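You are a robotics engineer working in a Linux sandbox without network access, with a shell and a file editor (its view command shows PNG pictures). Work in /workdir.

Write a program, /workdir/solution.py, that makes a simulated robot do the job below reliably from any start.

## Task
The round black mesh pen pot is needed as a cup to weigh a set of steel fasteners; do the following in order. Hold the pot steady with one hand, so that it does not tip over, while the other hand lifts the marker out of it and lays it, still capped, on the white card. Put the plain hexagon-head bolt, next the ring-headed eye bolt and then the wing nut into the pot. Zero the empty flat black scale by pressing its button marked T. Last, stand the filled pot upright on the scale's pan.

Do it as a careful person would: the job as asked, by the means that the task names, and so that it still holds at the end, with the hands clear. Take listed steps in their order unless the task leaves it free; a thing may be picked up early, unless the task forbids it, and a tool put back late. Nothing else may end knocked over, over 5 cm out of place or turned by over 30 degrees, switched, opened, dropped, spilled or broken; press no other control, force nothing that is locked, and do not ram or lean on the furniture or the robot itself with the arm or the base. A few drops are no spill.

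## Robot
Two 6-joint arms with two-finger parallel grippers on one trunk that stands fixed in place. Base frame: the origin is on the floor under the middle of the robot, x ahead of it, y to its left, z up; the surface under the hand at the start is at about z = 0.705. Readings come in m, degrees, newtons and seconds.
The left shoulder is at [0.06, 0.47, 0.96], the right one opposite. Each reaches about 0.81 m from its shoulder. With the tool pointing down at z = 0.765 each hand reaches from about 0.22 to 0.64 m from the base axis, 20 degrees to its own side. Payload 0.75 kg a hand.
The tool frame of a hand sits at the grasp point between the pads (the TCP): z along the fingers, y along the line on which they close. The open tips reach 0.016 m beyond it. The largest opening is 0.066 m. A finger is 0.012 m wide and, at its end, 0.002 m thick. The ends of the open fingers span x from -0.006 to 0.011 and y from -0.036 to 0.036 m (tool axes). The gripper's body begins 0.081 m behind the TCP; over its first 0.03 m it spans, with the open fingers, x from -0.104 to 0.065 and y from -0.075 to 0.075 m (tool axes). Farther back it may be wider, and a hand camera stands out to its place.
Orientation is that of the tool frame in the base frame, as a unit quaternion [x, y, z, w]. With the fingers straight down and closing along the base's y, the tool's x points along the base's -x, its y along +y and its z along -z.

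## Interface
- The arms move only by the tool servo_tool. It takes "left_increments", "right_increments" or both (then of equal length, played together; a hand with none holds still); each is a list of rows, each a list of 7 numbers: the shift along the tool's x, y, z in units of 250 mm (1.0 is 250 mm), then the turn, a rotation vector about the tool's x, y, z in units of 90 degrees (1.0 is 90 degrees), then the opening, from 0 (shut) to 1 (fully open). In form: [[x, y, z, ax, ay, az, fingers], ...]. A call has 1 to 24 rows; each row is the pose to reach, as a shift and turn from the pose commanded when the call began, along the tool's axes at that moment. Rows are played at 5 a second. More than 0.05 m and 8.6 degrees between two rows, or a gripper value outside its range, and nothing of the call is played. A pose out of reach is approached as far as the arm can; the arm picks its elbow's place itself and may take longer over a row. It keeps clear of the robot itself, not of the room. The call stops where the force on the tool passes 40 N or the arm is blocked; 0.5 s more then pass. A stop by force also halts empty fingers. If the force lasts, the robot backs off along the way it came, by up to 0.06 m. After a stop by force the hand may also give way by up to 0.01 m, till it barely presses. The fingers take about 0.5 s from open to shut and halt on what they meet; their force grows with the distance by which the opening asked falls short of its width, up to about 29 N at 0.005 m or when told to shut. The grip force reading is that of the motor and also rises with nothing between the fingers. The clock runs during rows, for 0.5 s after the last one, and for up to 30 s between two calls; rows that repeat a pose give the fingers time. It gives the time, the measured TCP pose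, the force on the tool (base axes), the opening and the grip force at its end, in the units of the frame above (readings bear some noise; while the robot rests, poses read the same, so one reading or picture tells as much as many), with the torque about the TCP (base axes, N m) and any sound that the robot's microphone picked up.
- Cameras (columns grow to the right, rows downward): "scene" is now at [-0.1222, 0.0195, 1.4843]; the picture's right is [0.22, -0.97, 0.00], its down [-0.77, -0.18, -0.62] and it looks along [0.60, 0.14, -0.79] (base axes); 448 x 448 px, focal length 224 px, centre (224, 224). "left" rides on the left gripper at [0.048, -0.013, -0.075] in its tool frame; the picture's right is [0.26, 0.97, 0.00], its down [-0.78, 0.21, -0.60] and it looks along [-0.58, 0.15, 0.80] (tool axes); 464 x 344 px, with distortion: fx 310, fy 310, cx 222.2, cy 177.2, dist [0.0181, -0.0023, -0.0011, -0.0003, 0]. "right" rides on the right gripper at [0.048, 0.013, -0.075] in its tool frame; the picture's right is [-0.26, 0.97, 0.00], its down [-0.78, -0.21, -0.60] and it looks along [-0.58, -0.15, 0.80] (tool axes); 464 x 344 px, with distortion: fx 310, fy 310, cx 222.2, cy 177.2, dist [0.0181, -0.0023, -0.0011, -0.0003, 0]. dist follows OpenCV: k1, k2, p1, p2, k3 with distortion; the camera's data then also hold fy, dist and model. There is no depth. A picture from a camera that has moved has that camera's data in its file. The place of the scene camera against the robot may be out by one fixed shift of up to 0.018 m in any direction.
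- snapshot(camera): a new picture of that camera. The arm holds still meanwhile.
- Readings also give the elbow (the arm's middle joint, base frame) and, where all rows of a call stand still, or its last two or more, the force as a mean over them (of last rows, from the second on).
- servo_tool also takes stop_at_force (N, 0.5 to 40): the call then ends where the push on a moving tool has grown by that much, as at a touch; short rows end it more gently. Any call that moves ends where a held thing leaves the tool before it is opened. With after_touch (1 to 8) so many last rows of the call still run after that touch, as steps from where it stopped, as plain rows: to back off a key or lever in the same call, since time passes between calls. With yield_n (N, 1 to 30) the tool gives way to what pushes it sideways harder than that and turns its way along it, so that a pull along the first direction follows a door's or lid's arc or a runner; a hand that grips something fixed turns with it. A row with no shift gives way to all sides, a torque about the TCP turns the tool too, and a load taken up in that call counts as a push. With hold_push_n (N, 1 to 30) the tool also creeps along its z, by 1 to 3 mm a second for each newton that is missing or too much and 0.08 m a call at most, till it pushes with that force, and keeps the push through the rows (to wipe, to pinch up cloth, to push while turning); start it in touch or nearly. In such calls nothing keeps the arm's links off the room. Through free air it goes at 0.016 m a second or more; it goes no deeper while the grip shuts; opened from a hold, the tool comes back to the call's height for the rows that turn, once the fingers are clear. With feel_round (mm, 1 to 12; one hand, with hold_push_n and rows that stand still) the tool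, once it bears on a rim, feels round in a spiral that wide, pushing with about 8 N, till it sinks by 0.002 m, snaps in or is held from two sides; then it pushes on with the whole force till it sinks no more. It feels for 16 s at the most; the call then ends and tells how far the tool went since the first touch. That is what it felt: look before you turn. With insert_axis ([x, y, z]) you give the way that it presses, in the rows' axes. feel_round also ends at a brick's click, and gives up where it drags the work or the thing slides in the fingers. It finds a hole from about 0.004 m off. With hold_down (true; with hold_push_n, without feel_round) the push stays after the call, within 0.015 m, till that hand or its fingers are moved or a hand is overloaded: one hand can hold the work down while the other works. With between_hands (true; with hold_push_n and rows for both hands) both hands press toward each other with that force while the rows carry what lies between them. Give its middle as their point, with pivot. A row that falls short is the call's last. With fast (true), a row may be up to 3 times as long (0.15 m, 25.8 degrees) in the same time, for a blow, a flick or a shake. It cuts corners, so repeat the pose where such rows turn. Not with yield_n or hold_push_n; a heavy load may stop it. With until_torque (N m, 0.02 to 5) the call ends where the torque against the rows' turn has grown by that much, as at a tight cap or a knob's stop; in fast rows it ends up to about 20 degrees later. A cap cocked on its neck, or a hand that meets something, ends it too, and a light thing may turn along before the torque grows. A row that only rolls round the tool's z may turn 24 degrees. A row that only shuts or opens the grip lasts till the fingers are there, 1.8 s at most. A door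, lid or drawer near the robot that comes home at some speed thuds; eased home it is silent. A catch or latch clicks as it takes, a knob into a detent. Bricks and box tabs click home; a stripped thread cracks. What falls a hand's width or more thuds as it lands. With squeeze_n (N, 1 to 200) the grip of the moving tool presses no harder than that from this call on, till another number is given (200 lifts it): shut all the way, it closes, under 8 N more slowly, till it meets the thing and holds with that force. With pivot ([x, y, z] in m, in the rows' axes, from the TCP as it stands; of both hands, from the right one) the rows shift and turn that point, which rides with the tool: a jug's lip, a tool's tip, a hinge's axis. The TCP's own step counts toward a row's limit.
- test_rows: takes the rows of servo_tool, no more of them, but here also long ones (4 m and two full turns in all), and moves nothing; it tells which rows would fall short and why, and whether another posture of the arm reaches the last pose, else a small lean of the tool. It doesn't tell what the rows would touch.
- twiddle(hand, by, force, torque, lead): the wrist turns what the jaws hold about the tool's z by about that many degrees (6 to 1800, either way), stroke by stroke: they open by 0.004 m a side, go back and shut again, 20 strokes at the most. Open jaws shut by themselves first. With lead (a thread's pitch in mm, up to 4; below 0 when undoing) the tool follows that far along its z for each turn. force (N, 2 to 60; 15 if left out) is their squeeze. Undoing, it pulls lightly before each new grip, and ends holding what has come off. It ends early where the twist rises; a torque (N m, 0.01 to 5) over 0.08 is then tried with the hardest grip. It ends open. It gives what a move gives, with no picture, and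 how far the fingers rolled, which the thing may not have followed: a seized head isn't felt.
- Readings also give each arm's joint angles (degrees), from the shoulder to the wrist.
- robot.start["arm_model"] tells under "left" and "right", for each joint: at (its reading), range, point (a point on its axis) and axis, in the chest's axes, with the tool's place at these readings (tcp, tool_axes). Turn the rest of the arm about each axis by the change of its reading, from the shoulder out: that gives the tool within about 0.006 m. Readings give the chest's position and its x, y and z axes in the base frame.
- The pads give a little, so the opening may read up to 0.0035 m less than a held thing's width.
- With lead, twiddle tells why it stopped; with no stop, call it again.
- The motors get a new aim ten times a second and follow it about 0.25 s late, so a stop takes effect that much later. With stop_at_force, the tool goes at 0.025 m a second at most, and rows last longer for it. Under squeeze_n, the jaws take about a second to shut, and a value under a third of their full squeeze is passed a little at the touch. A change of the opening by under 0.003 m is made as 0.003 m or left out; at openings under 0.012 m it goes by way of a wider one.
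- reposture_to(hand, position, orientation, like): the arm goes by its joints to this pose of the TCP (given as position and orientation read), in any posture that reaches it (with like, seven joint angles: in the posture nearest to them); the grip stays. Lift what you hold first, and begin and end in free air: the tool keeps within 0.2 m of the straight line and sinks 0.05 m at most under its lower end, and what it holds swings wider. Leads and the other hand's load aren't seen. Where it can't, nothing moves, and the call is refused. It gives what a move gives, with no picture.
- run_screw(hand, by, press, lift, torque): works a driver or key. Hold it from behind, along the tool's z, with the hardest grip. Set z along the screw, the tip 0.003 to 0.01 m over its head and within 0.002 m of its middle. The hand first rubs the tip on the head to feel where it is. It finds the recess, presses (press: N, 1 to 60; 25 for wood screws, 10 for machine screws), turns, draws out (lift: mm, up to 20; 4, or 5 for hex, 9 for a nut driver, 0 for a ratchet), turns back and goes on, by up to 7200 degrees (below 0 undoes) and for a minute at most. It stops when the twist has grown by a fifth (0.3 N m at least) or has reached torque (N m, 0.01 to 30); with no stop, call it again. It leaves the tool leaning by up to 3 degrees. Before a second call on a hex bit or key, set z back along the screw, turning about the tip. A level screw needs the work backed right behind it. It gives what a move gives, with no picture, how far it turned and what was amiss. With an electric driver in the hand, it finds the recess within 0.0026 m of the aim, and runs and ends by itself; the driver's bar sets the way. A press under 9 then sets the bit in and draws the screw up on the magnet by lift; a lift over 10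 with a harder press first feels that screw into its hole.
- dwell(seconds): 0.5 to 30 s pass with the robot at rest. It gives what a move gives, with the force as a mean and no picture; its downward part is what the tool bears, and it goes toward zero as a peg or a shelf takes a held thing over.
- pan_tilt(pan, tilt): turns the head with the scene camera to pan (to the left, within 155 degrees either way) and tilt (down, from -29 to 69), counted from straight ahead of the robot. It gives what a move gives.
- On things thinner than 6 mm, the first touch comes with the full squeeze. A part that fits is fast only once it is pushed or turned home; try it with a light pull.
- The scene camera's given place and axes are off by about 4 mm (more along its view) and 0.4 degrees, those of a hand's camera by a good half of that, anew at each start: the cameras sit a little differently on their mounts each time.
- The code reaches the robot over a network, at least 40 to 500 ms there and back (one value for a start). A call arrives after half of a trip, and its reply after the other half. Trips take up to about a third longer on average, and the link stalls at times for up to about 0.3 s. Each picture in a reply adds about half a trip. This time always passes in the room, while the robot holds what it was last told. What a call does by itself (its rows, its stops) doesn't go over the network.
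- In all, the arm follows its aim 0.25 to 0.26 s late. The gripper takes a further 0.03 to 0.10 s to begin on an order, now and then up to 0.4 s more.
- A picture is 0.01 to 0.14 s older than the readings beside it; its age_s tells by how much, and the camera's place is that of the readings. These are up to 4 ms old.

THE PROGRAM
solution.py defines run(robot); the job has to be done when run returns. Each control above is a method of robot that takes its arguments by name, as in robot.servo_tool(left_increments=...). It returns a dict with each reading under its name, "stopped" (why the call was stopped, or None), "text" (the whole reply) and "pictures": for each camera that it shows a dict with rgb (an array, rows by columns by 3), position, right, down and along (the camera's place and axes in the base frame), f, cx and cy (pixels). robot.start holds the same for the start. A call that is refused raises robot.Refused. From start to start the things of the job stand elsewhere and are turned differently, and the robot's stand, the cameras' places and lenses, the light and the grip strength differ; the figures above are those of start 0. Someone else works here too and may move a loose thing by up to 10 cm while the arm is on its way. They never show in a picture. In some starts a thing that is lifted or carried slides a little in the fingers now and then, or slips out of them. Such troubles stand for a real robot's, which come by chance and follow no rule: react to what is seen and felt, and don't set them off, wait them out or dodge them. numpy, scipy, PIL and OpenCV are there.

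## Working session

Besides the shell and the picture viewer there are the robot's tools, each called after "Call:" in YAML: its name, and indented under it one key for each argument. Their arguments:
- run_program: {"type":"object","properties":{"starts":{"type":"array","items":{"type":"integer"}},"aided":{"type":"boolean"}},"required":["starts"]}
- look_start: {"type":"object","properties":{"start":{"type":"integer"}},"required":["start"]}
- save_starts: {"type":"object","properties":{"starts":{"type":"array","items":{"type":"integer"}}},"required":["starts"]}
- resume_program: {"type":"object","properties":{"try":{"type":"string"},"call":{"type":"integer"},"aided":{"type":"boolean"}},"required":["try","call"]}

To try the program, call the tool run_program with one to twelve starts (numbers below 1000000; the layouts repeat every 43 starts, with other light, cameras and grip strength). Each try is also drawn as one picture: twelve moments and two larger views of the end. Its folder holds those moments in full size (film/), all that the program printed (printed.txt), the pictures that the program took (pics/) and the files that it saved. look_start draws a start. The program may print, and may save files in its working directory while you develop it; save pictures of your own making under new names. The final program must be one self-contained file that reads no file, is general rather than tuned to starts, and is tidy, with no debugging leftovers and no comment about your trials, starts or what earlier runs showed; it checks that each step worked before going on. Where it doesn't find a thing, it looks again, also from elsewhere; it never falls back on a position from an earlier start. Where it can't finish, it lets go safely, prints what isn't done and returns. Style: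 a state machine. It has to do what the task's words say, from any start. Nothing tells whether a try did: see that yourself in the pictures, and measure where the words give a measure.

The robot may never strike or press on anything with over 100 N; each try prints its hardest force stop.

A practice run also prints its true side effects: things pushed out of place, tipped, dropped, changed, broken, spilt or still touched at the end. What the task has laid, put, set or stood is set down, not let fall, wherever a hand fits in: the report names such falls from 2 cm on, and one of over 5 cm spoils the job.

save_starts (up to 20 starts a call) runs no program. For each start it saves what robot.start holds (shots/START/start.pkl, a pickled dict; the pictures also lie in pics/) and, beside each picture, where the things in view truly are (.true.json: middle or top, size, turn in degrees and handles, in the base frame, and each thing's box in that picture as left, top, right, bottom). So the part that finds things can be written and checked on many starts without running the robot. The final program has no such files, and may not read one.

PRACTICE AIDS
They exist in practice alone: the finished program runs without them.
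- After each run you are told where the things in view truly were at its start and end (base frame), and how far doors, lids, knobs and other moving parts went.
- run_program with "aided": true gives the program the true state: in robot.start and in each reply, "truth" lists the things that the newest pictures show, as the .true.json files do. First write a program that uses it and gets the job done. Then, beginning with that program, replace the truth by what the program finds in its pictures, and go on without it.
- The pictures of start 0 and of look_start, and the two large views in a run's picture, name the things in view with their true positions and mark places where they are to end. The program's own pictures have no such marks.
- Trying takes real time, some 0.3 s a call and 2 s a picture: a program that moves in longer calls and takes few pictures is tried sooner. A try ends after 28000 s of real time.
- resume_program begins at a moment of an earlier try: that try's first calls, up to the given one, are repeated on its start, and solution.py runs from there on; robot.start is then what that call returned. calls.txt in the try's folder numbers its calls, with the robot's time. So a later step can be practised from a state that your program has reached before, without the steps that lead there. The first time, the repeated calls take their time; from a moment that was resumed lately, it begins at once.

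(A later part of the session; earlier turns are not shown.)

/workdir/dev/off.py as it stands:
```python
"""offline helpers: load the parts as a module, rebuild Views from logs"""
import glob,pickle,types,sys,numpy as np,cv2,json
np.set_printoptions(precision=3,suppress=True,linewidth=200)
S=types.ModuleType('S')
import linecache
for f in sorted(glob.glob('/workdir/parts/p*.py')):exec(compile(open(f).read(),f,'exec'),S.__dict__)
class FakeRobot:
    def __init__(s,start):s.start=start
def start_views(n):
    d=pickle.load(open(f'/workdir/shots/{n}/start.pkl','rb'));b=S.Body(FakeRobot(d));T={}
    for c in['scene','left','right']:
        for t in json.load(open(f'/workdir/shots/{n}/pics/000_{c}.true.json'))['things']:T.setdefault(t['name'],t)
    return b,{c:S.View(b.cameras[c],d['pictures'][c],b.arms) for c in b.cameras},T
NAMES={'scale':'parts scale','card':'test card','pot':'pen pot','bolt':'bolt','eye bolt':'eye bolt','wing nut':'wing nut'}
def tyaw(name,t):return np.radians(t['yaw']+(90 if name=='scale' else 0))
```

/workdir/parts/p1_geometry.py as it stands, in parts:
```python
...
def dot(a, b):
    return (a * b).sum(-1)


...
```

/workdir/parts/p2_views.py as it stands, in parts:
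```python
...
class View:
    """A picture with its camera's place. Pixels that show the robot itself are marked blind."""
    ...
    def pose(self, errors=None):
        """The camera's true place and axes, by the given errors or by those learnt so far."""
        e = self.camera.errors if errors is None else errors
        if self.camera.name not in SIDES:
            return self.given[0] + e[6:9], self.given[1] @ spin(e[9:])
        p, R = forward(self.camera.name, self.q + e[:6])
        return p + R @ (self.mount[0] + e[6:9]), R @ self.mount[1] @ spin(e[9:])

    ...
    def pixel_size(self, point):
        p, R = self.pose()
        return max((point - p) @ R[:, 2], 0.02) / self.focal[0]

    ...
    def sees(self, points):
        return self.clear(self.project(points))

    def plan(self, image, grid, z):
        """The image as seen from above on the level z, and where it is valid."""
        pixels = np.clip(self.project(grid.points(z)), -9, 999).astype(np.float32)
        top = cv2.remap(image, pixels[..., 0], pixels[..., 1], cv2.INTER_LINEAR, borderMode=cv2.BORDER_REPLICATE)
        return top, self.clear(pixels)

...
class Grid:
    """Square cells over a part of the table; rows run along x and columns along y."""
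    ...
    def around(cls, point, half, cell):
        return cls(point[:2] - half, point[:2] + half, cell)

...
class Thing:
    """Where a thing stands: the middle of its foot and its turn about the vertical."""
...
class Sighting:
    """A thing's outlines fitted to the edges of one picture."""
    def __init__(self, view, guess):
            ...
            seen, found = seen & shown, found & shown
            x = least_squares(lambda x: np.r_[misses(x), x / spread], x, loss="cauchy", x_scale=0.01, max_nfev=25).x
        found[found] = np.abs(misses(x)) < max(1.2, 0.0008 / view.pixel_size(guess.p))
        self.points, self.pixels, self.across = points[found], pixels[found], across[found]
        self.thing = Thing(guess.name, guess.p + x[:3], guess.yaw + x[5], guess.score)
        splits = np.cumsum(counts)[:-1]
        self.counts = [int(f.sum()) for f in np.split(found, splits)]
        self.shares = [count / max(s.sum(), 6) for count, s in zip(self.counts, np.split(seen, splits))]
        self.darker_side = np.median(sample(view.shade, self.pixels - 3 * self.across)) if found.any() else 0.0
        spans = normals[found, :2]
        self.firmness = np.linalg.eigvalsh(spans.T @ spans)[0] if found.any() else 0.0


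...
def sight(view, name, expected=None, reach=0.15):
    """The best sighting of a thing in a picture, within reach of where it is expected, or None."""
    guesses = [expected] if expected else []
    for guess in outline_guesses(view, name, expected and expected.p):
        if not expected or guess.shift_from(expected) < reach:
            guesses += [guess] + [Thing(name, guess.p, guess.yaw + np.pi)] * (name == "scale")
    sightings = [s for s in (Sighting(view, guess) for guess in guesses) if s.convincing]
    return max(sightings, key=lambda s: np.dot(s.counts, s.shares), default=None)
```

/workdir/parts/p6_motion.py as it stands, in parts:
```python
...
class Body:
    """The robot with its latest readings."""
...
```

Call:
run_program:
  starts: [1,2,17,24,27,28,37,42]
  aided: true

```text
start 1: the program ran to its end; ended at 171 s after 71 calls; force stops 0; side effects: none; picture: runs/009_start1/film.png
truly, at the start (base frame, m): pen pot middle [0.495, 0.071, 0.754], turned -45.0 degrees; marker middle [0.487, 0.063, 0.768], turned -135.0 degrees; test card middle [0.267, -0.021, 0.706], turned 102.0 degrees; bolt middle [0.457, -0.197, 0.714], turned 160.0 degrees; eye bolt middle [0.425, -0.11, 0.709], turned -158.0 degrees; wing nut middle [0.59, 0.139, 0.715], turned -121.0 degrees; parts scale pan top [0.324, 0.225, 0.723], turned -45.0 degrees; parts scale middle [0.311, 0.212, 0.714], turned -45.0 degrees; scanner power key middle [0.713, -0.08, 0.775], slid to -0.0 (shut 0.0, open 0.002)
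truly, at the end (base frame, m): pen pot middle [0.495, 0.071, 0.754], turned -45.0 degrees; marker middle [0.487, 0.063, 0.768], turned -135.0 degrees; test card middle [0.267, -0.021, 0.706], turned 102.0 degrees; bolt middle [0.457, -0.197, 0.714], turned 160.0 degrees; eye bolt middle [0.425, -0.11, 0.709], turned -158.0 degrees; wing nut middle [0.59, 0.139, 0.715], turned -121.0 degrees; parts scale pan top [0.324, 0.225, 0.723], turned -45.0 degrees; laptop space key middle [0.355, 0.561, 0.738], slid to -0.0 (shut 0.0, open 0.002); laptop middle [0.386, 0.553, 0.725], turned -42.0 degrees; laptop lid middle [0.533, 0.671, 0.872], turned to 110.2 degrees (shut 0.0, open 110.0); parts scale middle [0.311, 0.212, 0.714], turned -45.0 degrees
truly, parts that move: scanner power key slides from 0 (shut) to 2 (open) mm: -0 at the start, -0 to -0 on the way, -0 at the end; laptop space key slides from 0 (shut) to 2 (open) mm: -0 at the start, -0 to -0 on the way, -0 at the end; laptop lid turns from 0 (shut) to 110 (open) degrees: 110.2 at the start, 110.2 to 110.2 on the way, 110.2 at the end; parts scale tare button slides from 0 (shut) to 2 (open) mm: -0 at the start, -0 to -0 on the way, -0 at the end; laptop enter key slides from 0 (shut) to 2 (open) mm: -0 at the start, -0 to -0 on the way, -0 at the end; scanner scan key slides from 0 (shut) to 2 (open) mm: -0 at the start, -0 to -0 on the way, -0 at the end; battery latch turns from 0 (shut) to 90 (open) degrees: 0 at the start, 0 to 0 on the way, 0 at the end; laptop escape key slides from 0 (shut) to 2 (open) mm: -0 at the start, -0 to -0 on the way, -0 at the end
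scene [('scale', [45, 17], [1.0, 0.4]), ('pot', [24, 23], [1.0, 1.0])]
left ['s', 'cp', '', '', 'p', 'sc', 'sc']
right ['s', 'cp', '', 's', 'scp', '', 's']
18 of 18 {'scale': [-1.9, 1.9], 'pot': [-1.5, 3.0], 'card': [-1.1, 0.8]}
no look right [0.59  0.139 0.715]
calls 72 pics 28 cpu 12 stops []

start 2: the program ran to its end; ended at 163 s after 69 calls; force stops 0; side effects: none; picture: runs/009_start2/film.png
truly, at the start (base frame, m): pen pot middle [0.5, -0.1, 0.754], turned -90.0 degrees; test card middle [0.276, -0.151, 0.706], turned 128.0 degrees; bolt middle [0.354, -0.318, 0.714], turned -115.0 degrees; eye bolt middle [0.536, -0.202, 0.709], turned -21.0 degrees; wing nut middle [0.674, -0.153, 0.715], turned 83.0 degrees; parts scale tare button middle [0.384, 0.075, 0.724], slid to -0.0 (shut 0.0, open 0.002); parts scale pan top [0.488, 0.13, 0.723], turned -90.0 degrees; marker cap middle [0.469, -0.1, 0.816], turned -180.0 degrees; scanner power key middle [0.548, -0.361, 0.775], slid to -0.0 (shut 0.0, open 0.002); parts scale middle [0.47, 0.13, 0.714], turned -90.0 degrees; scanner scan key middle [0.588, -0.361, 0.775], slid to -0.0 (shut 0.0, open 0.002)
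truly, at the end (base frame, m): pen pot middle [0.5, -0.1, 0.754], turned -90.0 degrees; marker middle [0.489, -0.1, 0.768], turned -180.0 degrees; test card middle [0.276, -0.151, 0.706], turned 128.0 degrees; bolt middle [0.354, -0.318, 0.714], turned -115.0 degrees; eye bolt middle [0.536, -0.202, 0.709], turned -21.0 degrees; parts scale pan top [0.488, 0.13, 0.723], turned -90.0 degrees; scanner power key middle [0.548, -0.361, 0.775], slid to -0.0 (shut 0.0, open 0.002); scanner scan key middle [0.588, -0.361, 0.775], slid to -0.0 (shut 0.0, open 0.002); marker cap middle [0.469, -0.1, 0.816], turned -180.0 degrees
truly, parts that move: parts scale tare button slides from 0 (shut) to 2 (open) mm: -0 at the start, -0 to -0 on the way, -0 at the end; scanner power key slides from 0 (shut) to 2 (open) mm: -0 at the start, -0 to -0 on the way, -0 at the end; scanner scan key slides from 0 (shut) to 2 (open) mm: -0 at the start, -0 to -0 on the way, -0 at the end; laptop space key slides from 0 (shut) to 2 (open) mm: -0 at the start, -0 to -0 on the way, -0 at the end; laptop lid turns from 0 (shut) to 110 (open) degrees: 110.2 at the start, 110.2 to 110.2 on the way, 110.2 at the end; laptop enter key slides from 0 (shut) to 2 (open) mm: -0 at the start, -0 to -0 on the way, -0 at the end; battery latch turns from 0 (shut) to 90 (open) degrees: 0 at the start, 0 to 0 on the way, 0 at the end
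scene [('scale', [45, 40], [1.0, 1.0]), ('card', [39], [1.0]), ('pot', [24, 22], [1.0, 1.0])]
left ['sp', 'sp', '', 's', 'cp', '', 'sc']
right ['sp', 'cp', 's', 's', 'scp', 'sc', 'sp']
24 of 25 {'scale': [0.1, -0.8], 'card': [-1.4, 0.2], 'pot': [-0.6, -0.7]}
no look left [ 0.674 -0.153  0.715]
calls 70 pics 28 cpu 13 stops []

start 17: the program ran to its end; ended at 159 s after 68 calls; force stops 0; side effects: none; picture: runs/009_start17/film.png
truly, at the start (base frame, m): pen pot middle [0.495, 0.071, 0.754], turned -45.0 degrees; marker middle [0.487, 0.063, 0.768], turned -135.0 degrees; test card middle [0.337, -0.063, 0.706], turned -34.0 degrees; bolt middle [0.419, -0.188, 0.714], turned -31.0 degrees; eye bolt middle [0.563, -0.161, 0.709], turned -27.0 degrees; wing nut middle [0.598, 0.337, 0.715], turned -97.0 degrees; parts scale pan top [0.324, 0.225, 0.723], turned -45.0 degrees; marker cap middle [0.473, 0.049, 0.816], turned -135.0 degrees; parts scale middle [0.311, 0.212, 0.714], turned -45.0 degrees; laptop enter key middle [0.482, 0.497, 0.738], slid to -0.0 (shut 0.0, open 0.002); laptop middle [0.385, 0.553, 0.725], turned -42.0 degrees; laptop space key middle [0.355, 0.561, 0.738], slid to -0.0 (shut 0.0, open 0.002); scanner power key middle [0.714, -0.08, 0.775], slid to -0.0 (shut 0.0, open 0.002)
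truly, at the end (base frame, m): pen pot middle [0.495, 0.071, 0.754], turned -45.0 degrees; marker middle [0.487, 0.063, 0.768], turned -135.0 degrees; test card middle [0.337, -0.063, 0.706], turned -34.0 degrees; bolt middle [0.419, -0.188, 0.714], turned -31.0 degrees; eye bolt middle [0.563, -0.161, 0.709], turned -27.0 degrees; parts scale pan top [0.324, 0.225, 0.723], turned -45.0 degrees; laptop space key middle [0.355, 0.561, 0.738], slid to -0.0 (shut 0.0, open 0.002); laptop middle [0.385, 0.553, 0.725], turned -42.0 degrees; laptop lid middle [0.533, 0.671, 0.872], turned to 110.2 degrees (shut 0.0, open 110.0); parts scale middle [0.311, 0.212, 0.714], turned -45.0 degrees
truly, parts that move: laptop enter key slides from 0 (shut) to 2 (open) mm: -0 at the start, -0 to -0 on the way, -0 at the end; laptop space key slides from 0 (shut) to 2 (open) mm: -0 at the start, -0 to -0 on the way, -0 at the end; scanner power key slides from 0 (shut) to 2 (open) mm: -0 at the start, -0 to -0 on the way, -0 at the end; laptop lid turns from 0 (shut) to 110 (open) degrees: 110.2 at the start, 110.2 to 110.2 on the way, 110.2 at the end; parts scale tare button slides from 0 (shut) to 2 (open) mm: -0 at the start, -0 to -0 on the way, -0 at the end; scanner scan key slides from 0 (shut) to 2 (open) mm: -0 at the start, -0 to -0 on the way, -0 at the end; laptop escape key slides from 0 (shut) to 2 (open) mm: -0 at the start, -0 to -0 on the way, -0 at the end; laptop power key slides from 0 (shut) to 2 (open) mm: -0 at the start, -0 to -0 on the way, -0 at the end
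scene [('scale', [45, 17], [1.0, 0.4]), ('card', [58], [1.0]), ('pot', [25, 23], [1.0, 1.0])]
left ['s', 'cp', 'c', 'sp', 'scp', 'c', 's']
right ['s', 'sp', 'c', 's', 'scp', 'c', 's']
23 of 24 {'scale': [4.7, -0.2], 'card': [4.9, -0.4], 'pot': [4.8, -0.3]}
no look right [0.648 0.377 0.715]
no look right [0.598 0.337 0.715]
calls 69 pics 27 cpu 12 stops []

start 24: the program ran to its end; ended at 163 s after 67 calls; force stops 0; side effects: none; picture: runs/009_start24/film.png
truly, at the start (base frame, m): pen pot middle [0.5, -0.1, 0.754], turned -90.0 degrees; test card middle [0.26, 0.009, 0.706], turned -114.0 degrees; eye bolt middle [0.39, -0.368, 0.709], turned -154.0 degrees; wing nut middle [0.655, -0.178, 0.715], turned 109.0 degrees; parts scale tare button middle [0.384, 0.075, 0.724], slid to -0.0 (shut 0.0, open 0.002); parts scale pan top [0.488, 0.13, 0.723], turned -90.0 degrees; marker cap middle [0.469, -0.1, 0.816], turned -180.0 degrees; parts scale middle [0.47, 0.13, 0.714], turned -90.0 degrees; scanner power key middle [0.548, -0.361, 0.775], slid to -0.0 (shut 0.0, open 0.002); scanner scan key middle [0.588, -0.361, 0.775], slid to -0.0 (shut 0.0, open 0.002)
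truly, at the end (base frame, m): pen pot middle [0.5, -0.1, 0.754], turned -90.0 degrees; marker middle [0.489, -0.1, 0.768], turned -180.0 degrees; test card middle [0.26, 0.009, 0.706], turned -114.0 degrees; bolt middle [0.29, -0.181, 0.714], turned 112.0 degrees; eye bolt middle [0.39, -0.368, 0.709], turned -154.0 degrees; parts scale pan top [0.488, 0.13, 0.723], turned -90.0 degrees; scanner power key middle [0.548, -0.361, 0.775], slid to -0.0 (shut 0.0, open 0.002); scanner scan key middle [0.588, -0.361, 0.775], slid to -0.0 (shut 0.0, open 0.002); marker cap middle [0.469, -0.1, 0.816], turned -180.0 degrees
truly, parts that move: parts scale tare button slides from 0 (shut) to 2 (open) mm: -0 at the start, -0 to -0 on the way, -0 at the end; scanner power key slides from 0 (shut) to 2 (open) mm: -0 at the start, -0 to -0 on the way, -0 at the end; scanner scan key slides from 0 (shut) to 2 (open) mm: -0 at the start, -0 to -0 on the way, -0 at the end; laptop space key slides from 0 (shut) to 2 (open) mm: -0 at the start, -0 to -0 on the way, -0 at the end; laptop lid turns from 0 (shut) to 110 (open) degrees: 110.2 at the start, 110.2 to 110.2 on the way, 110.2 at the end; laptop enter key slides from 0 (shut) to 2 (open) mm: -0 at the start, -0 to -0 on the way, -0 at the end; battery latch turns from 0 (shut) to 90 (open) degrees: 0 at the start, 0 to 0 on the way, 0 at the end; laptop power key slides from 0 (shut) to 2 (open) mm: -0 at the start, -0 to -0 on the way, -0 at the end
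scene [('scale', [45, 40], [1.0, 1.0]), ('pot', [25, 23], [1.0, 1.0])]
left ['s', 'cp', 'p', 'sc', 'sp', 's', 'scp']
right ['sp', 'cp', 's', 's', 'cp', '', 's']
23 of 23 {'scale': [5.1, -1.1], 'pot': [4.4, -1.5], 'card': [3.9, -0.7]}
no look left [ 0.655 -0.178  0.715]
calls 68 pics 28 cpu 13 stops []

start 27: the program ran to its end; ended at 175 s after 72 calls; force stops 0; side effects: none; picture: runs/009_start27/film.png
truly, at the start (base frame, m): pen pot middle [0.5, 0.1, 0.754], turned -90.0 degrees; marker middle [0.489, 0.1, 0.768], turned -180.0 degrees; test card middle [0.375, 0.12, 0.706], turned -62.0 degrees; eye bolt middle [0.544, -0.013, 0.709], turned 40.0 degrees; wing nut middle [0.595, 0.089, 0.715], turned 139.0 degrees; parts scale tare button middle [0.384, 0.275, 0.724], slid to -0.0 (shut 0.0, open 0.002); parts scale pan top [0.488, 0.33, 0.723], turned -90.0 degrees; scanner power key middle [0.548, -0.161, 0.775], slid to -0.0 (shut 0.0, open 0.002); scanner scan key middle [0.588, -0.161, 0.775], slid to -0.0 (shut 0.0, open 0.002); parts scale middle [0.47, 0.33, 0.714], turned -90.0 degrees
truly, at the end (base frame, m): pen pot middle [0.5, 0.1, 0.754], turned -90.0 degrees; marker middle [0.489, 0.1, 0.768], turned -180.0 degrees; test card middle [0.375, 0.12, 0.706], turned -62.0 degrees; eye bolt middle [0.544, -0.013, 0.709], turned 40.0 degrees; wing nut middle [0.595, 0.089, 0.715], turned 139.0 degrees; parts scale pan top [0.488, 0.33, 0.723], turned -90.0 degrees; parts scale middle [0.47, 0.33, 0.714], turned -90.0 degrees; marker cap middle [0.469, 0.1, 0.816], turned -180.0 degrees
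truly, parts that move: parts scale tare button slides from 0 (shut) to 2 (open) mm: -0 at the start, -0 to -0 on the way, -0 at the end; scanner power key slides from 0 (shut) to 2 (open) mm: -0 at the start, -0 to -0 on the way, -0 at the end; scanner scan key slides from 0 (shut) to 2 (open) mm: -0 at the start, -0 to -0 on the way, -0 at the end; battery latch turns from 0 (shut) to 90 (open) degrees: 0 at the start, 0 to 0 on the way, 0 at the end; laptop space key slides from 0 (shut) to 2 (open) mm: -0 at the start, -0 to -0 on the way, -0 at the end; laptop enter key slides from 0 (shut) to 2 (open) mm: -0 at the start, -0 to -0 on the way, -0 at the end; laptop lid turns from 0 (shut) to 110 (open) degrees: 110.2 at the start, 110.2 to 110.2 on the way, 110.2 at the end
scene [('scale', [45, 40], [1.0, 1.0]), ('card', [64], [1.0]), ('pot', [24, 23], [1.0, 1.0])]
left ['s', 'cp', 'sc', 'sc', 'p', 'c', 's']
right ['sp', 'scp', 'cp', 's', 'scp', 'c', 's']
25 of 26 {'scale': [-7.4, 6.5], 'card': [-5.1, 4.3], 'pot': [-3.9, 6.5]}
calls 73 pics 29 cpu 12 stops []

start 28: the program ran to its end; ended at 160 s after 70 calls; force stops 0; side effects: none; picture: runs/009_start28/film.png
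truly, at the start (base frame, m): pen pot middle [0.495, 0.071, 0.754], turned -45.0 degrees; test card middle [0.262, -0.005, 0.706], turned -35.0 degrees; bolt middle [0.531, -0.135, 0.714], turned -122.0 degrees; eye bolt middle [0.545, -0.028, 0.709], turned 111.0 degrees; wing nut middle [0.581, 0.113, 0.715], turned 159.0 degrees; parts scale pan top [0.324, 0.225, 0.723], turned -45.0 degrees; marker cap middle [0.473, 0.049, 0.816], turned -135.0 degrees; parts scale middle [0.311, 0.212, 0.714], turned -45.0 degrees; laptop enter key middle [0.483, 0.496, 0.738], slid to -0.0 (shut 0.0, open 0.002); laptop middle [0.386, 0.553, 0.725], turned -42.0 degrees; laptop space key middle [0.355, 0.561, 0.738], slid to -0.0 (shut 0.0, open 0.002)
truly, at the end (base frame, m): pen pot middle [0.495, 0.071, 0.754], turned -45.0 degrees; marker middle [0.487, 0.063, 0.768], turned -135.0 degrees; test card middle [0.262, -0.005, 0.706], turned -35.0 degrees; bolt middle [0.531, -0.135, 0.714], turned -122.0 degrees; eye bolt middle [0.545, -0.028, 0.709], turned 111.0 degrees; wing nut middle [0.581, 0.113, 0.715], turned 159.0 degrees; parts scale pan top [0.324, 0.225, 0.723], turned -45.0 degrees; laptop space key middle [0.355, 0.561, 0.738], slid to -0.0 (shut 0.0, open 0.002); laptop middle [0.386, 0.553, 0.725], turned -42.0 degrees; laptop lid middle [0.533, 0.671, 0.872], turned to 110.2 degrees (shut 0.0, open 110.0); parts scale middle [0.311, 0.212, 0.714], turned -45.0 degrees
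truly, parts that move: laptop enter key slides from 0 (shut) to 2 (open) mm: -0 at the start, -0 to -0 on the way, -0 at the end; laptop space key slides from 0 (shut) to 2 (open) mm: -0 at the start, -0 to -0 on the way, -0 at the end; laptop lid turns from 0 (shut) to 110 (open) degrees: 110.2 at the start, 110.2 to 110.2 on the way, 110.2 at the end; parts scale tare button slides from 0 (shut) to 2 (open) mm: -0 at the start, -0 to -0 on the way, -0 at the end; scanner power key slides from 0 (shut) to 2 (open) mm: -0 at the start, -0 to -0 on the way, -0 at the end; scanner scan key slides from 0 (shut) to 2 (open) mm: -0 at the start, -0 to -0 on the way, -0 at the end; battery latch turns from 0 (shut) to 90 (open) degrees: 0 at the start, 0 to 0 on the way, 0 at the end; laptop power key slides from 0 (shut) to 2 (open) mm: -0 at the start, -0 to -0 on the way, -0 at the end
scene [('scale', [45, 11], [1.0, 1.0]), ('pot', [24, 22], [1.0, 1.0])]
left ['s', 'sp', 's', 'cp', 'sp', 'p', 's']
right ['sc', 'sp', 'c', 's', 'scp', 'c', 's']
23 of 23 {'scale': [-1.5, 4.9], 'pot': [0.6, 7.3], 'card': [1.6, 3.8]}
no look right [0.581 0.113 0.715]
calls 71 pics 28 cpu 14 stops []

start 37: the program ran to its end; ended at 175 s after 69 calls; force stops 0; side effects: none; picture: runs/009_start37/film.png
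truly, at the start (base frame, m): pen pot middle [0.4, 0.05, 0.754], turned -90.0 degrees; marker middle [0.389, 0.05, 0.768], turned -180.0 degrees; test card middle [0.276, 0.058, 0.706], turned -123.0 degrees; eye bolt middle [0.338, -0.148, 0.709], turned -72.0 degrees; wing nut middle [0.456, 0.131, 0.715], turned 48.0 degrees; parts scale pan top [0.388, 0.28, 0.723], turned -90.0 degrees; marker cap middle [0.369, 0.05, 0.816], turned -180.0 degrees; scanner power key middle [0.448, -0.211, 0.775], slid to -0.0 (shut 0.0, open 0.002); scanner scan key middle [0.488, -0.211, 0.775], slid to -0.0 (shut 0.0, open 0.002); battery latch middle [0.655, -0.206, 0.811], turned to 0.0 degrees (shut 0.0, open 90.0); red scanner panel middle [0.57, -0.251, 0.755], turned -90.0 degrees; parts scale middle [0.37, 0.28, 0.714], turned -90.0 degrees; battery pack middle [0.675, -0.206, 0.789], turned -90.0 degrees
truly, at the end (base frame, m): pen pot middle [0.4, 0.05, 0.754], turned -90.0 degrees; marker middle [0.389, 0.05, 0.768], turned -180.0 degrees; test card middle [0.276, 0.058, 0.706], turned -123.0 degrees; eye bolt middle [0.338, -0.148, 0.709], turned -72.0 degrees; wing nut middle [0.456, 0.131, 0.715], turned 48.0 degrees; parts scale pan top [0.388, 0.28, 0.723], turned -90.0 degrees; parts scale middle [0.37, 0.28, 0.714], turned -90.0 degrees; scanner power key middle [0.448, -0.211, 0.775], slid to -0.0 (shut 0.0, open 0.002); scanner scan key middle [0.488, -0.211, 0.775], slid to -0.0 (shut 0.0, open 0.002); lens shutter middle [0.557, -0.376, 0.742], slid to 0.0 (shut 0.0, open 0.034); red scanner panel middle [0.57, -0.251, 0.755], turned -90.0 degrees
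truly, parts that move: scanner power key slides from 0 (shut) to 2 (open) mm: -0 at the start, -0 to -0 on the way, -0 at the end; scanner scan key slides from 0 (shut) to 2 (open) mm: -0 at the start, -0 to -0 on the way, -0 at the end; battery latch turns from 0 (shut) to 90 (open) degrees: 0 at the start, 0 to 0 on the way, 0 at the end; parts scale tare button slides from 0 (shut) to 2 (open) mm: -0 at the start, -0 to -0 on the way, -0 at the end; laptop space key slides from 0 (shut) to 2 (open) mm: -0 at the start, -0 to -0 on the way, -0 at the end; laptop lid turns from 0 (shut) to 110 (open) degrees: 110.2 at the start, 110.2 to 110.2 on the way, 110.2 at the end; laptop enter key slides from 0 (shut) to 2 (open) mm: -0 at the start, -0 to -0 on the way, -0 at the end; lens shutter slides from 0 (shut) to 34 (open) mm: 0 at the start, 0 to 0 on the way, 0 at the end
scene [('scale', [43, 40], [1.0, 1.0]), ('card', [43], [1.0]), ('pot', [24, 22], [1.0, 1.0])]
left ['s', 'c', 'p', 'scp', 'cp', 's', 's']
right ['sp', 'p', 'cp', 's', 's', 'c', 'c']
21 of 22 {'scale': [3.8, -0.2], 'card': [2.5, 1.2], 'pot': [2.6, 0.3]}
no look right [0.456 0.131 0.715]
calls 70 pics 28 cpu 13 stops []

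start 42: the program ran to its end; ended at 154 s after 66 calls; force stops 0; side effects: none; picture: runs/009_start42/film.png
truly, at the start (base frame, m): pen pot middle [0.495, 0.071, 0.754], turned -45.0 degrees; marker middle [0.487, 0.063, 0.768], turned -135.0 degrees; test card middle [0.407, -0.031, 0.706], turned 31.0 degrees; bolt middle [0.611, -0.178, 0.714], turned -58.0 degrees; eye bolt middle [0.489, -0.148, 0.709], turned -178.0 degrees; wing nut middle [0.624, 0.206, 0.715], turned 32.0 degrees; parts scale pan top [0.324, 0.225, 0.723], turned -45.0 degrees; marker cap middle [0.473, 0.049, 0.816], turned -135.0 degrees; parts scale middle [0.311, 0.212, 0.714], turned -45.0 degrees; scanner power key middle [0.713, -0.08, 0.775], slid to -0.0 (shut 0.0, open 0.002)
truly, at the end (base frame, m): pen pot middle [0.495, 0.071, 0.754], turned -45.0 degrees; marker middle [0.487, 0.063, 0.768], turned -135.0 degrees; test card middle [0.407, -0.031, 0.706], turned 31.0 degrees; eye bolt middle [0.489, -0.148, 0.709], turned -178.0 degrees; wing nut middle [0.624, 0.206, 0.715], turned 32.0 degrees; parts scale pan top [0.324, 0.225, 0.723], turned -45.0 degrees; laptop space key middle [0.355, 0.561, 0.738], slid to -0.0 (shut 0.0, open 0.002); laptop middle [0.386, 0.553, 0.725], turned -42.0 degrees; laptop lid middle [0.533, 0.671, 0.872], turned to 110.2 degrees (shut 0.0, open 110.0); parts scale middle [0.311, 0.212, 0.714], turned -45.0 degrees
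truly, parts that move: scanner power key slides from 0 (shut) to 2 (open) mm: -0 at the start, -0 to -0 on the way, -0 at the end; laptop space key slides from 0 (shut) to 2 (open) mm: -0 at the start, -0 to -0 on the way, -0 at the end; laptop enter key slides from 0 (shut) to 2 (open) mm: -0 at the start, -0 to -0 on the way, -0 at the end; laptop lid turns from 0 (shut) to 110 (open) degrees: 110.2 at the start, 110.2 to 110.2 on the way, 110.2 at the end; parts scale tare button slides from 0 (shut) to 2 (open) mm: -0 at the start, -0 to -0 on the way, -0 at the end; scanner scan key slides from 0 (shut) to 2 (open) mm: -0 at the start, -0 to -0 on the way, -0 at the end; battery latch turns from 0 (shut) to 90 (open) degrees: 0 at the start, 0 to 0 on the way, 0 at the end; laptop escape key slides from 0 (shut) to 2 (open) mm: -0 at the start, -0 to -0 on the way, -0 at the end
scene [('scale', [45, 21], [1.0, 1.0]), ('card', [64], [1.0]), ('pot', [25, 23], [1.0, 1.0])]
left ['s', 'p', 'c', '', 'cp', 'cp', 's']
right ['s', 'cp', 'c', 'sp', 'scp', 'c', 'sp']
23 of 23 {'scale': [7.5, -5.1], 'card': [3.1, -6.9], 'pot': [4.9, -8.7]}
no look right [0.674 0.246 0.715]
no look right [0.624 0.206 0.715]
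calls 67 pics 27 cpu 12 stops []
```

```bash
cd /workdir; python3 - <<'E'
p='parts/p2_views.py';s=open(p).read()
s=s.replace('''        self.darker_side =''','''        self.support = 2 * found.sum() - seen.sum()
        self.darker_side =''')
s=s.replace("key=lambda s: np.dot(s.counts, s.shares), default=None)","key=lambda s: s.support, default=None)")
open(p,'w').write(s)
E
cat >> dev/off.py <<'E'
def load(run,final=True):
    """-> body, list of (call index, View, truth so far, stack), truth"""
    L=pickle.load(open(f'/workdir/runs/{run}/log.pkl','rb'));b=S.Body(FakeRobot(L[0][2]));T={};out=[]
    E=[l[3]['errors'] for l in L if l[3] and l[3]['errors']]
    for i,(n,k,r,x) in enumerate(L):
        for t in r.get('truth',[]):T[t['name']]=t
        b.readings.update(r)
        if n=='snapshot':
            e=E[-1] if final else x['errors']
            for c,v in b.cameras.items():v.errors,v.calibrated=e[c]
            v=S.View(b.cameras[k['camera']],r['pictures'][k['camera']],b.arms);v.i=i;v.T=dict(T);v.stack=x['stack'];v.armq={s:(a.q,a.width) for s,a in b.arms.items()};out.append(v)
    return b,out,T
def true_thing(name,T):t=T[NAMES[name]];return S.Thing(name,t['centre'],tyaw(name,t))
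DATA=['008_start12']+['009_start%d'%n for n in(1,2,17,24,27,28,37,42)]
E
cat > dev/t2.py <<'E'
from off import *
for run in DATA:
    b,V,T=load(run);print(run,*[np.degrees(b.cameras[s].errors[:6]).round(1) for s in S.SIDES])
    for side in S.SIDES:
        o=[]
        for v in V:
            if v.camera.name!=side:continue
            for name in('pot',):
                t=true_thing(name,T);s=S.Sighting(v,t)
                if s.convincing:o.append('%s%d(%.0f %.0f)'%(name[0],v.i,*((s.thing.p-t.p)[:2]*1e3)))
        print('  ',side,' '.join(o))
E
cd dev; python3 t2.py
```

```text
008_start12 [ 2.   0.1 -0.1 -4.5  0.5  1.6] [-0.1 -0.  -0.1  0.6 -0.2 -1.5]
   left p9(2 2) p16(3 3) p20(3 2) p42(4 5) p48(3 2)
   right p26(3 3) p31(3 3) p33(3 1) p61(1 2) p65(1 2) p67(4 1) p69(-1 3)
009_start1 [ 0.2  0.2 -0.2  0.3  1.2 -0.3] [-0.6  0.1 -0.2  1.9  1.2  2.5]
   left p9(-3 2) p17(-3 3) p47(-0 3) p51(-2 1) p53(-2 3)
   right p29(-3 3) p36(-1 2) p56(-1 1) p66(-3 2) p68(-1 2) p70(-4 1)
009_start2 [-0.6  0.1 -0.3  1.6  0.6 -1.8] [-0.4  0.3 -0.7  0.3  1.8  1.3]
   left p8(-0 -1) p17(-1 -0) p47(-2 -1) p49(-1 0)
   right p26(-2 -1) p36(1 -2) p40(-0 -2) p64(-2 -2) p66(-2 -1) p68(-1 -3)
009_start17 [ 0.4  0.3 -0.2 -1.  -1.1 -0.6] [-0.8 -0.4  0.5  1.9 -0.7  1.5]
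   left p9(4 -1) p14(16 -8) p16(4 -0) p48(4 1) p50(4 -1)
   right p28(3 0) p35(5 -0) p37(4 1) p63(3 -1) p65(2 -0) p67(4 -1)
009_start24 [-0.3  0.  -0.   0.2 -1.7 -4.5] [-0.7 -0.4  0.2  1.1 -0.1 -0.8]
   left p9(3 -1) p11(4 -2) p16(4 -1) p43(4 -3) p45(3 -1)
   right p24(4 -2) p34(5 -3) p62(4 -2) p64(5 -3) p66(3 -3)
009_start27 [ 1.6  0.2 -0.4 -1.5  3.9 -0.4] [ 0.8 -0.4  0.3 -0.2 -0.5 -1.9]
   left p9(-4 7) p17(-4 6) p41(-2 9) p46(-4 6) p48(-4 7)
   right p25(-4 6) p30(-4 7) p38(-4 6) p53(-4 5) p62(-5 5) p66(-5 5) p68(-5 5) p70(-6 5)
009_start28 [ 0.9  0.3 -0.3  0.2  1.8  5.7] [ 0.3 -0.2  0.3  0.7 -2.1  1. ]
   left p8(0 6) p13(1 7) p16(1 8) p20(1 7) p44(-0 9) p48(1 7) p50(0 7)
   right p29(1 7) p35(0 7) p55(1 6) p61(-0 6) p65(-1 5) p67(-1 5) p69(0 5)
009_start37 [-0.4  0.2 -0.2  1.4 -0.6  0.7] [-1.9  0.   0.1  4.3  0.6  2.7]
   left p9(3 -1) p11(4 0) p15(2 1) p18(3 -0) p47(4 -2) p49(3 -1) p51(3 -0)
   right p26(1 -0) p29(2 0) p31(2 -0) p38(3 -2) p64(2 -1) p66(3 -2) p68(1 -0)
009_start42 [-1.1  0.4 -0.6  0.  -2.5  3.9] [-1.2 -0.   0.4  0.2  1.1 -1.1]
   left p9(7 -9) p16(5 -9) p19(4 -8) p46(3 -4) p48(4 -9) p50(4 -8)
   right p28(4 -9) p32(4 -8) p39(5 -9) p61(5 -10) p65(5 -10)
```

```bash
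cd /workdir/dev; cat > t3.py <<'E'
from off import *
rows={n:[] for n in('bolt','eye bolt','wing nut')}
for run in DATA:
    b,V,T=load(run)
    for v in V:
        for n in rows:
            if n not in T or v.camera.name=='scene':continue
            c=np.array(T[n]['centre'])
            if not v.sees(c+np.array([[.02,0,0],[-.02,0,0],[0,.02,0],[0,-.02,0]])).all():continue
            g=S.Grid.around(c,0.05,0.001);top,ok=v.plan(v.rgb[:,:,::-1].copy(),g,0.711);top=top[:100,:100].copy()
            e=v.pose()[0]-c;d=np.linalg.norm(e)
            cv2.putText(top,'%.1f %d'%(v.pixel_size(c)*1e3,np.degrees(np.arccos(e[2]/d))),(1,10),0,.35,(0,0,255));rows[n].append(top)
ims=[]
for n,r in rows.items():
    print(n,len(r));r=r[::max(1,len(r)//36)][:36];r+=[r[0]*0]*(36-len(r));ims+=[np.hstack(r[i:i+12]) for i in(0,12,24)]
cv2.imwrite('s.png',cv2.resize(np.vstack(ims),None,fx=1.5,fy=1.5,interpolation=cv2.INTER_CUBIC))
E
python3 t3.py
```

```text
bolt 53
eye bolt 71
wing nut 84
```

View /workdir/dev/s.png

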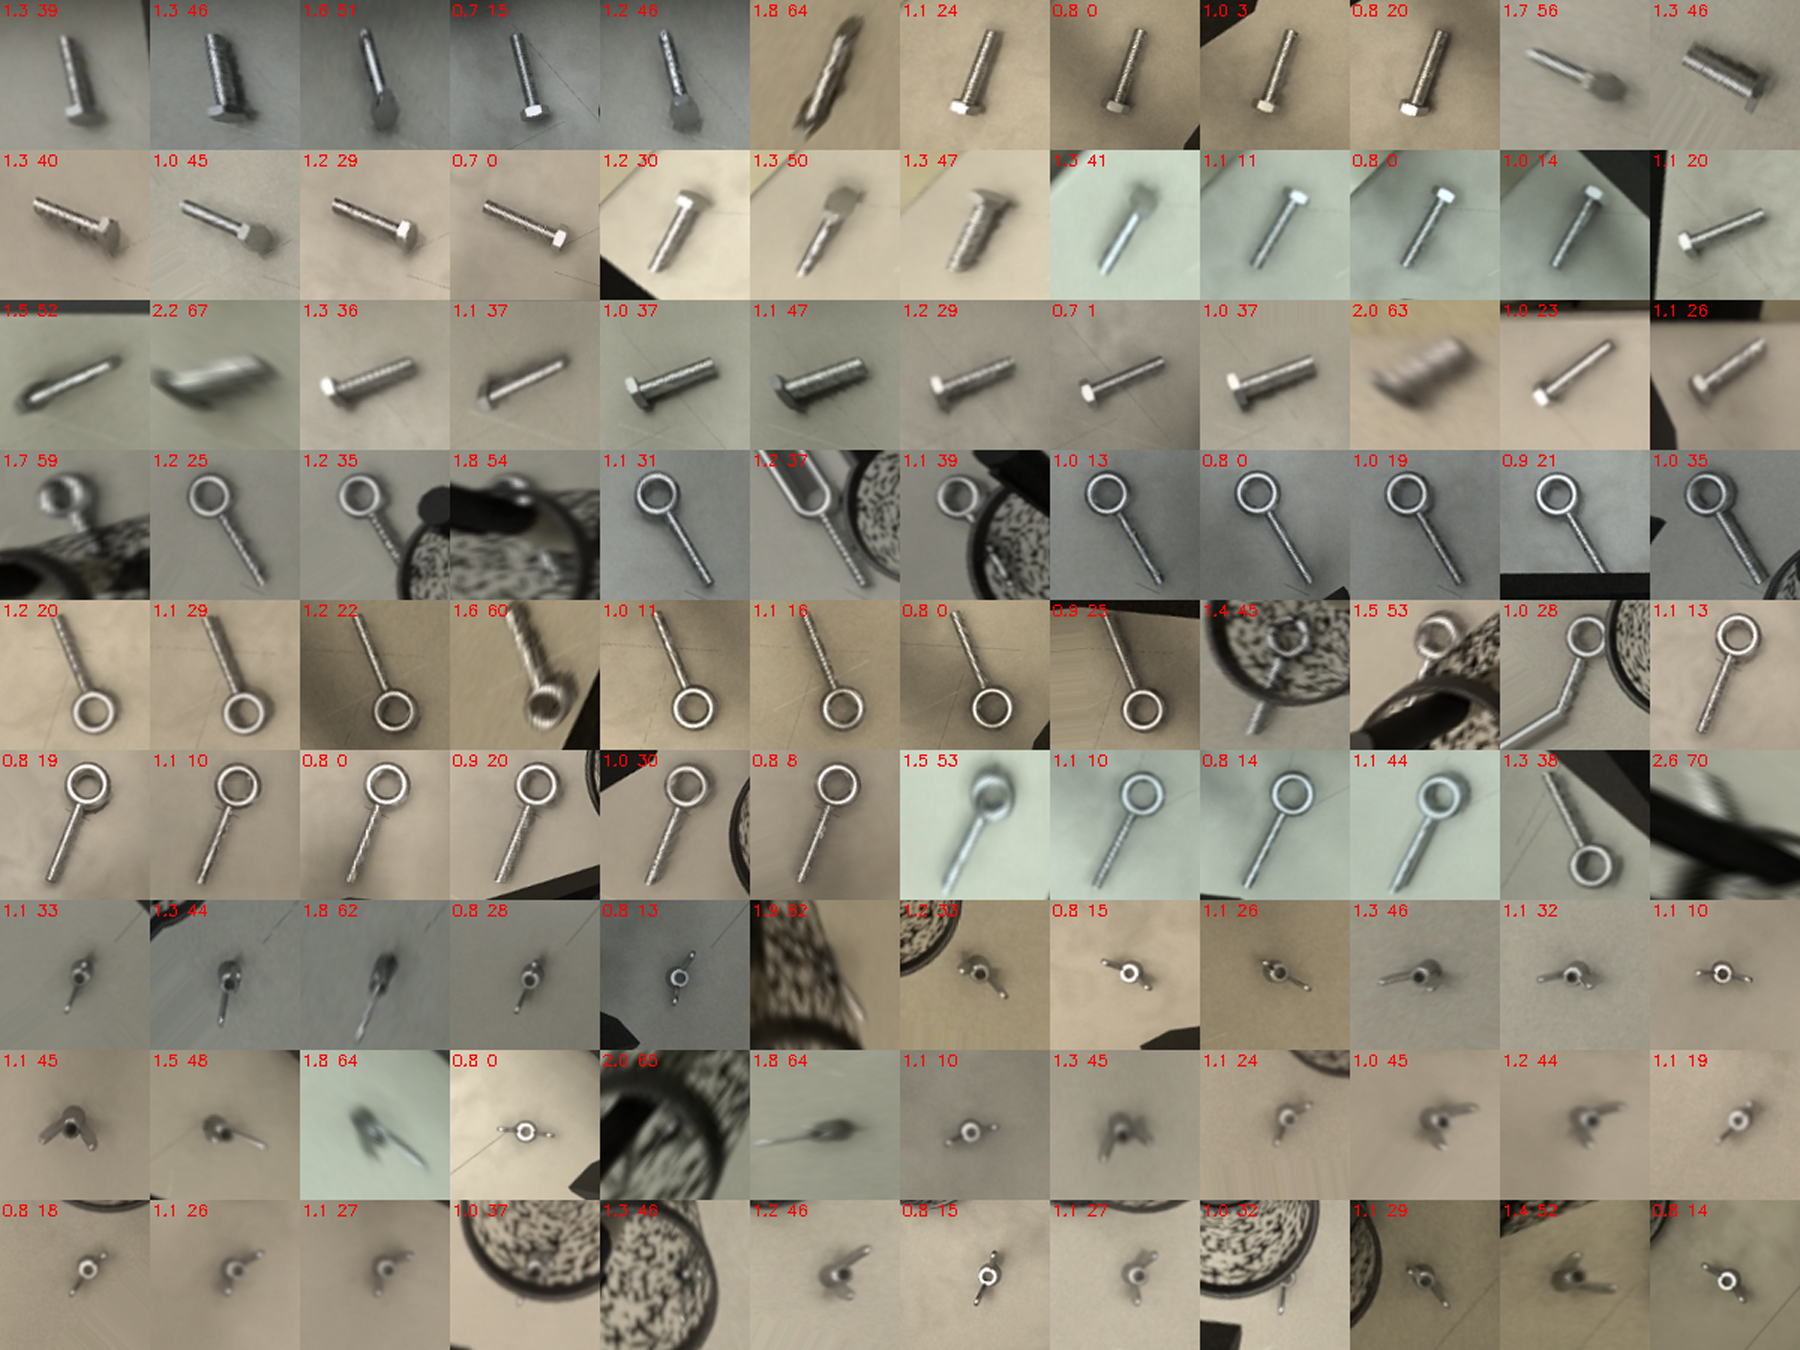

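```bash
cd /workdir/dev; cat > t4.py <<'E'
from off import *
rows=[]
for run in DATA:
    b,V,T=load(run)
    for n in('bolt','eye bolt','wing nut'):
        if n not in T:continue
        c=np.array(T[n]['centre']);C=[]
        for v in V:
            if v.camera.name=='scene':continue
            if not v.sees(c+np.array([[.03,0,0],[-.03,0,0],[0,.03,0],[0,-.03,0]])).all():continue
            e=v.pose()[0]-c;C.append((abs(np.degrees(np.arccos(e[2]/np.linalg.norm(e)))-28),v.i,v))
        if not C:continue
        v=min(C)[2];g=S.Grid.around(c,0.05,0.001)
        L=np.log(cv2.GaussianBlur(v.rgb.astype('f4'),(0,0),0.5)+8)
        top,ok=v.plan(L,g,0.711);top=top[:100,:100]
        lum=top.mean(2);ch=top[...,2]-top[...,0]
        from scipy.ndimage import median_filter
        dl=lum-median_filter(lum,25);dc=cv2.GaussianBlur(ch,(0,0),0.8)-median_filter(ch,25)
        f=lambda a,s:np.repeat(np.clip(128+a/s*127,0,255).astype('u1')[...,None],3,2)
        rows.append(np.hstack([v.plan(v.rgb[:,:,::-1].copy(),g,0.711)[0][:100,:100],f(dl,.5),f(dc,.2)]))
rows+=[rows[0]*0]*(-len(rows)%4)
cv2.imwrite('s.png',cv2.resize(np.vstack([np.hstack(rows[i:i+4]) for i in range(0,len(rows),4)]),None,fx=1.5,fy=1.5,interpolation=cv2.INTER_CUBIC))
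E
python3 t4.py
```

```text
(no output)
```

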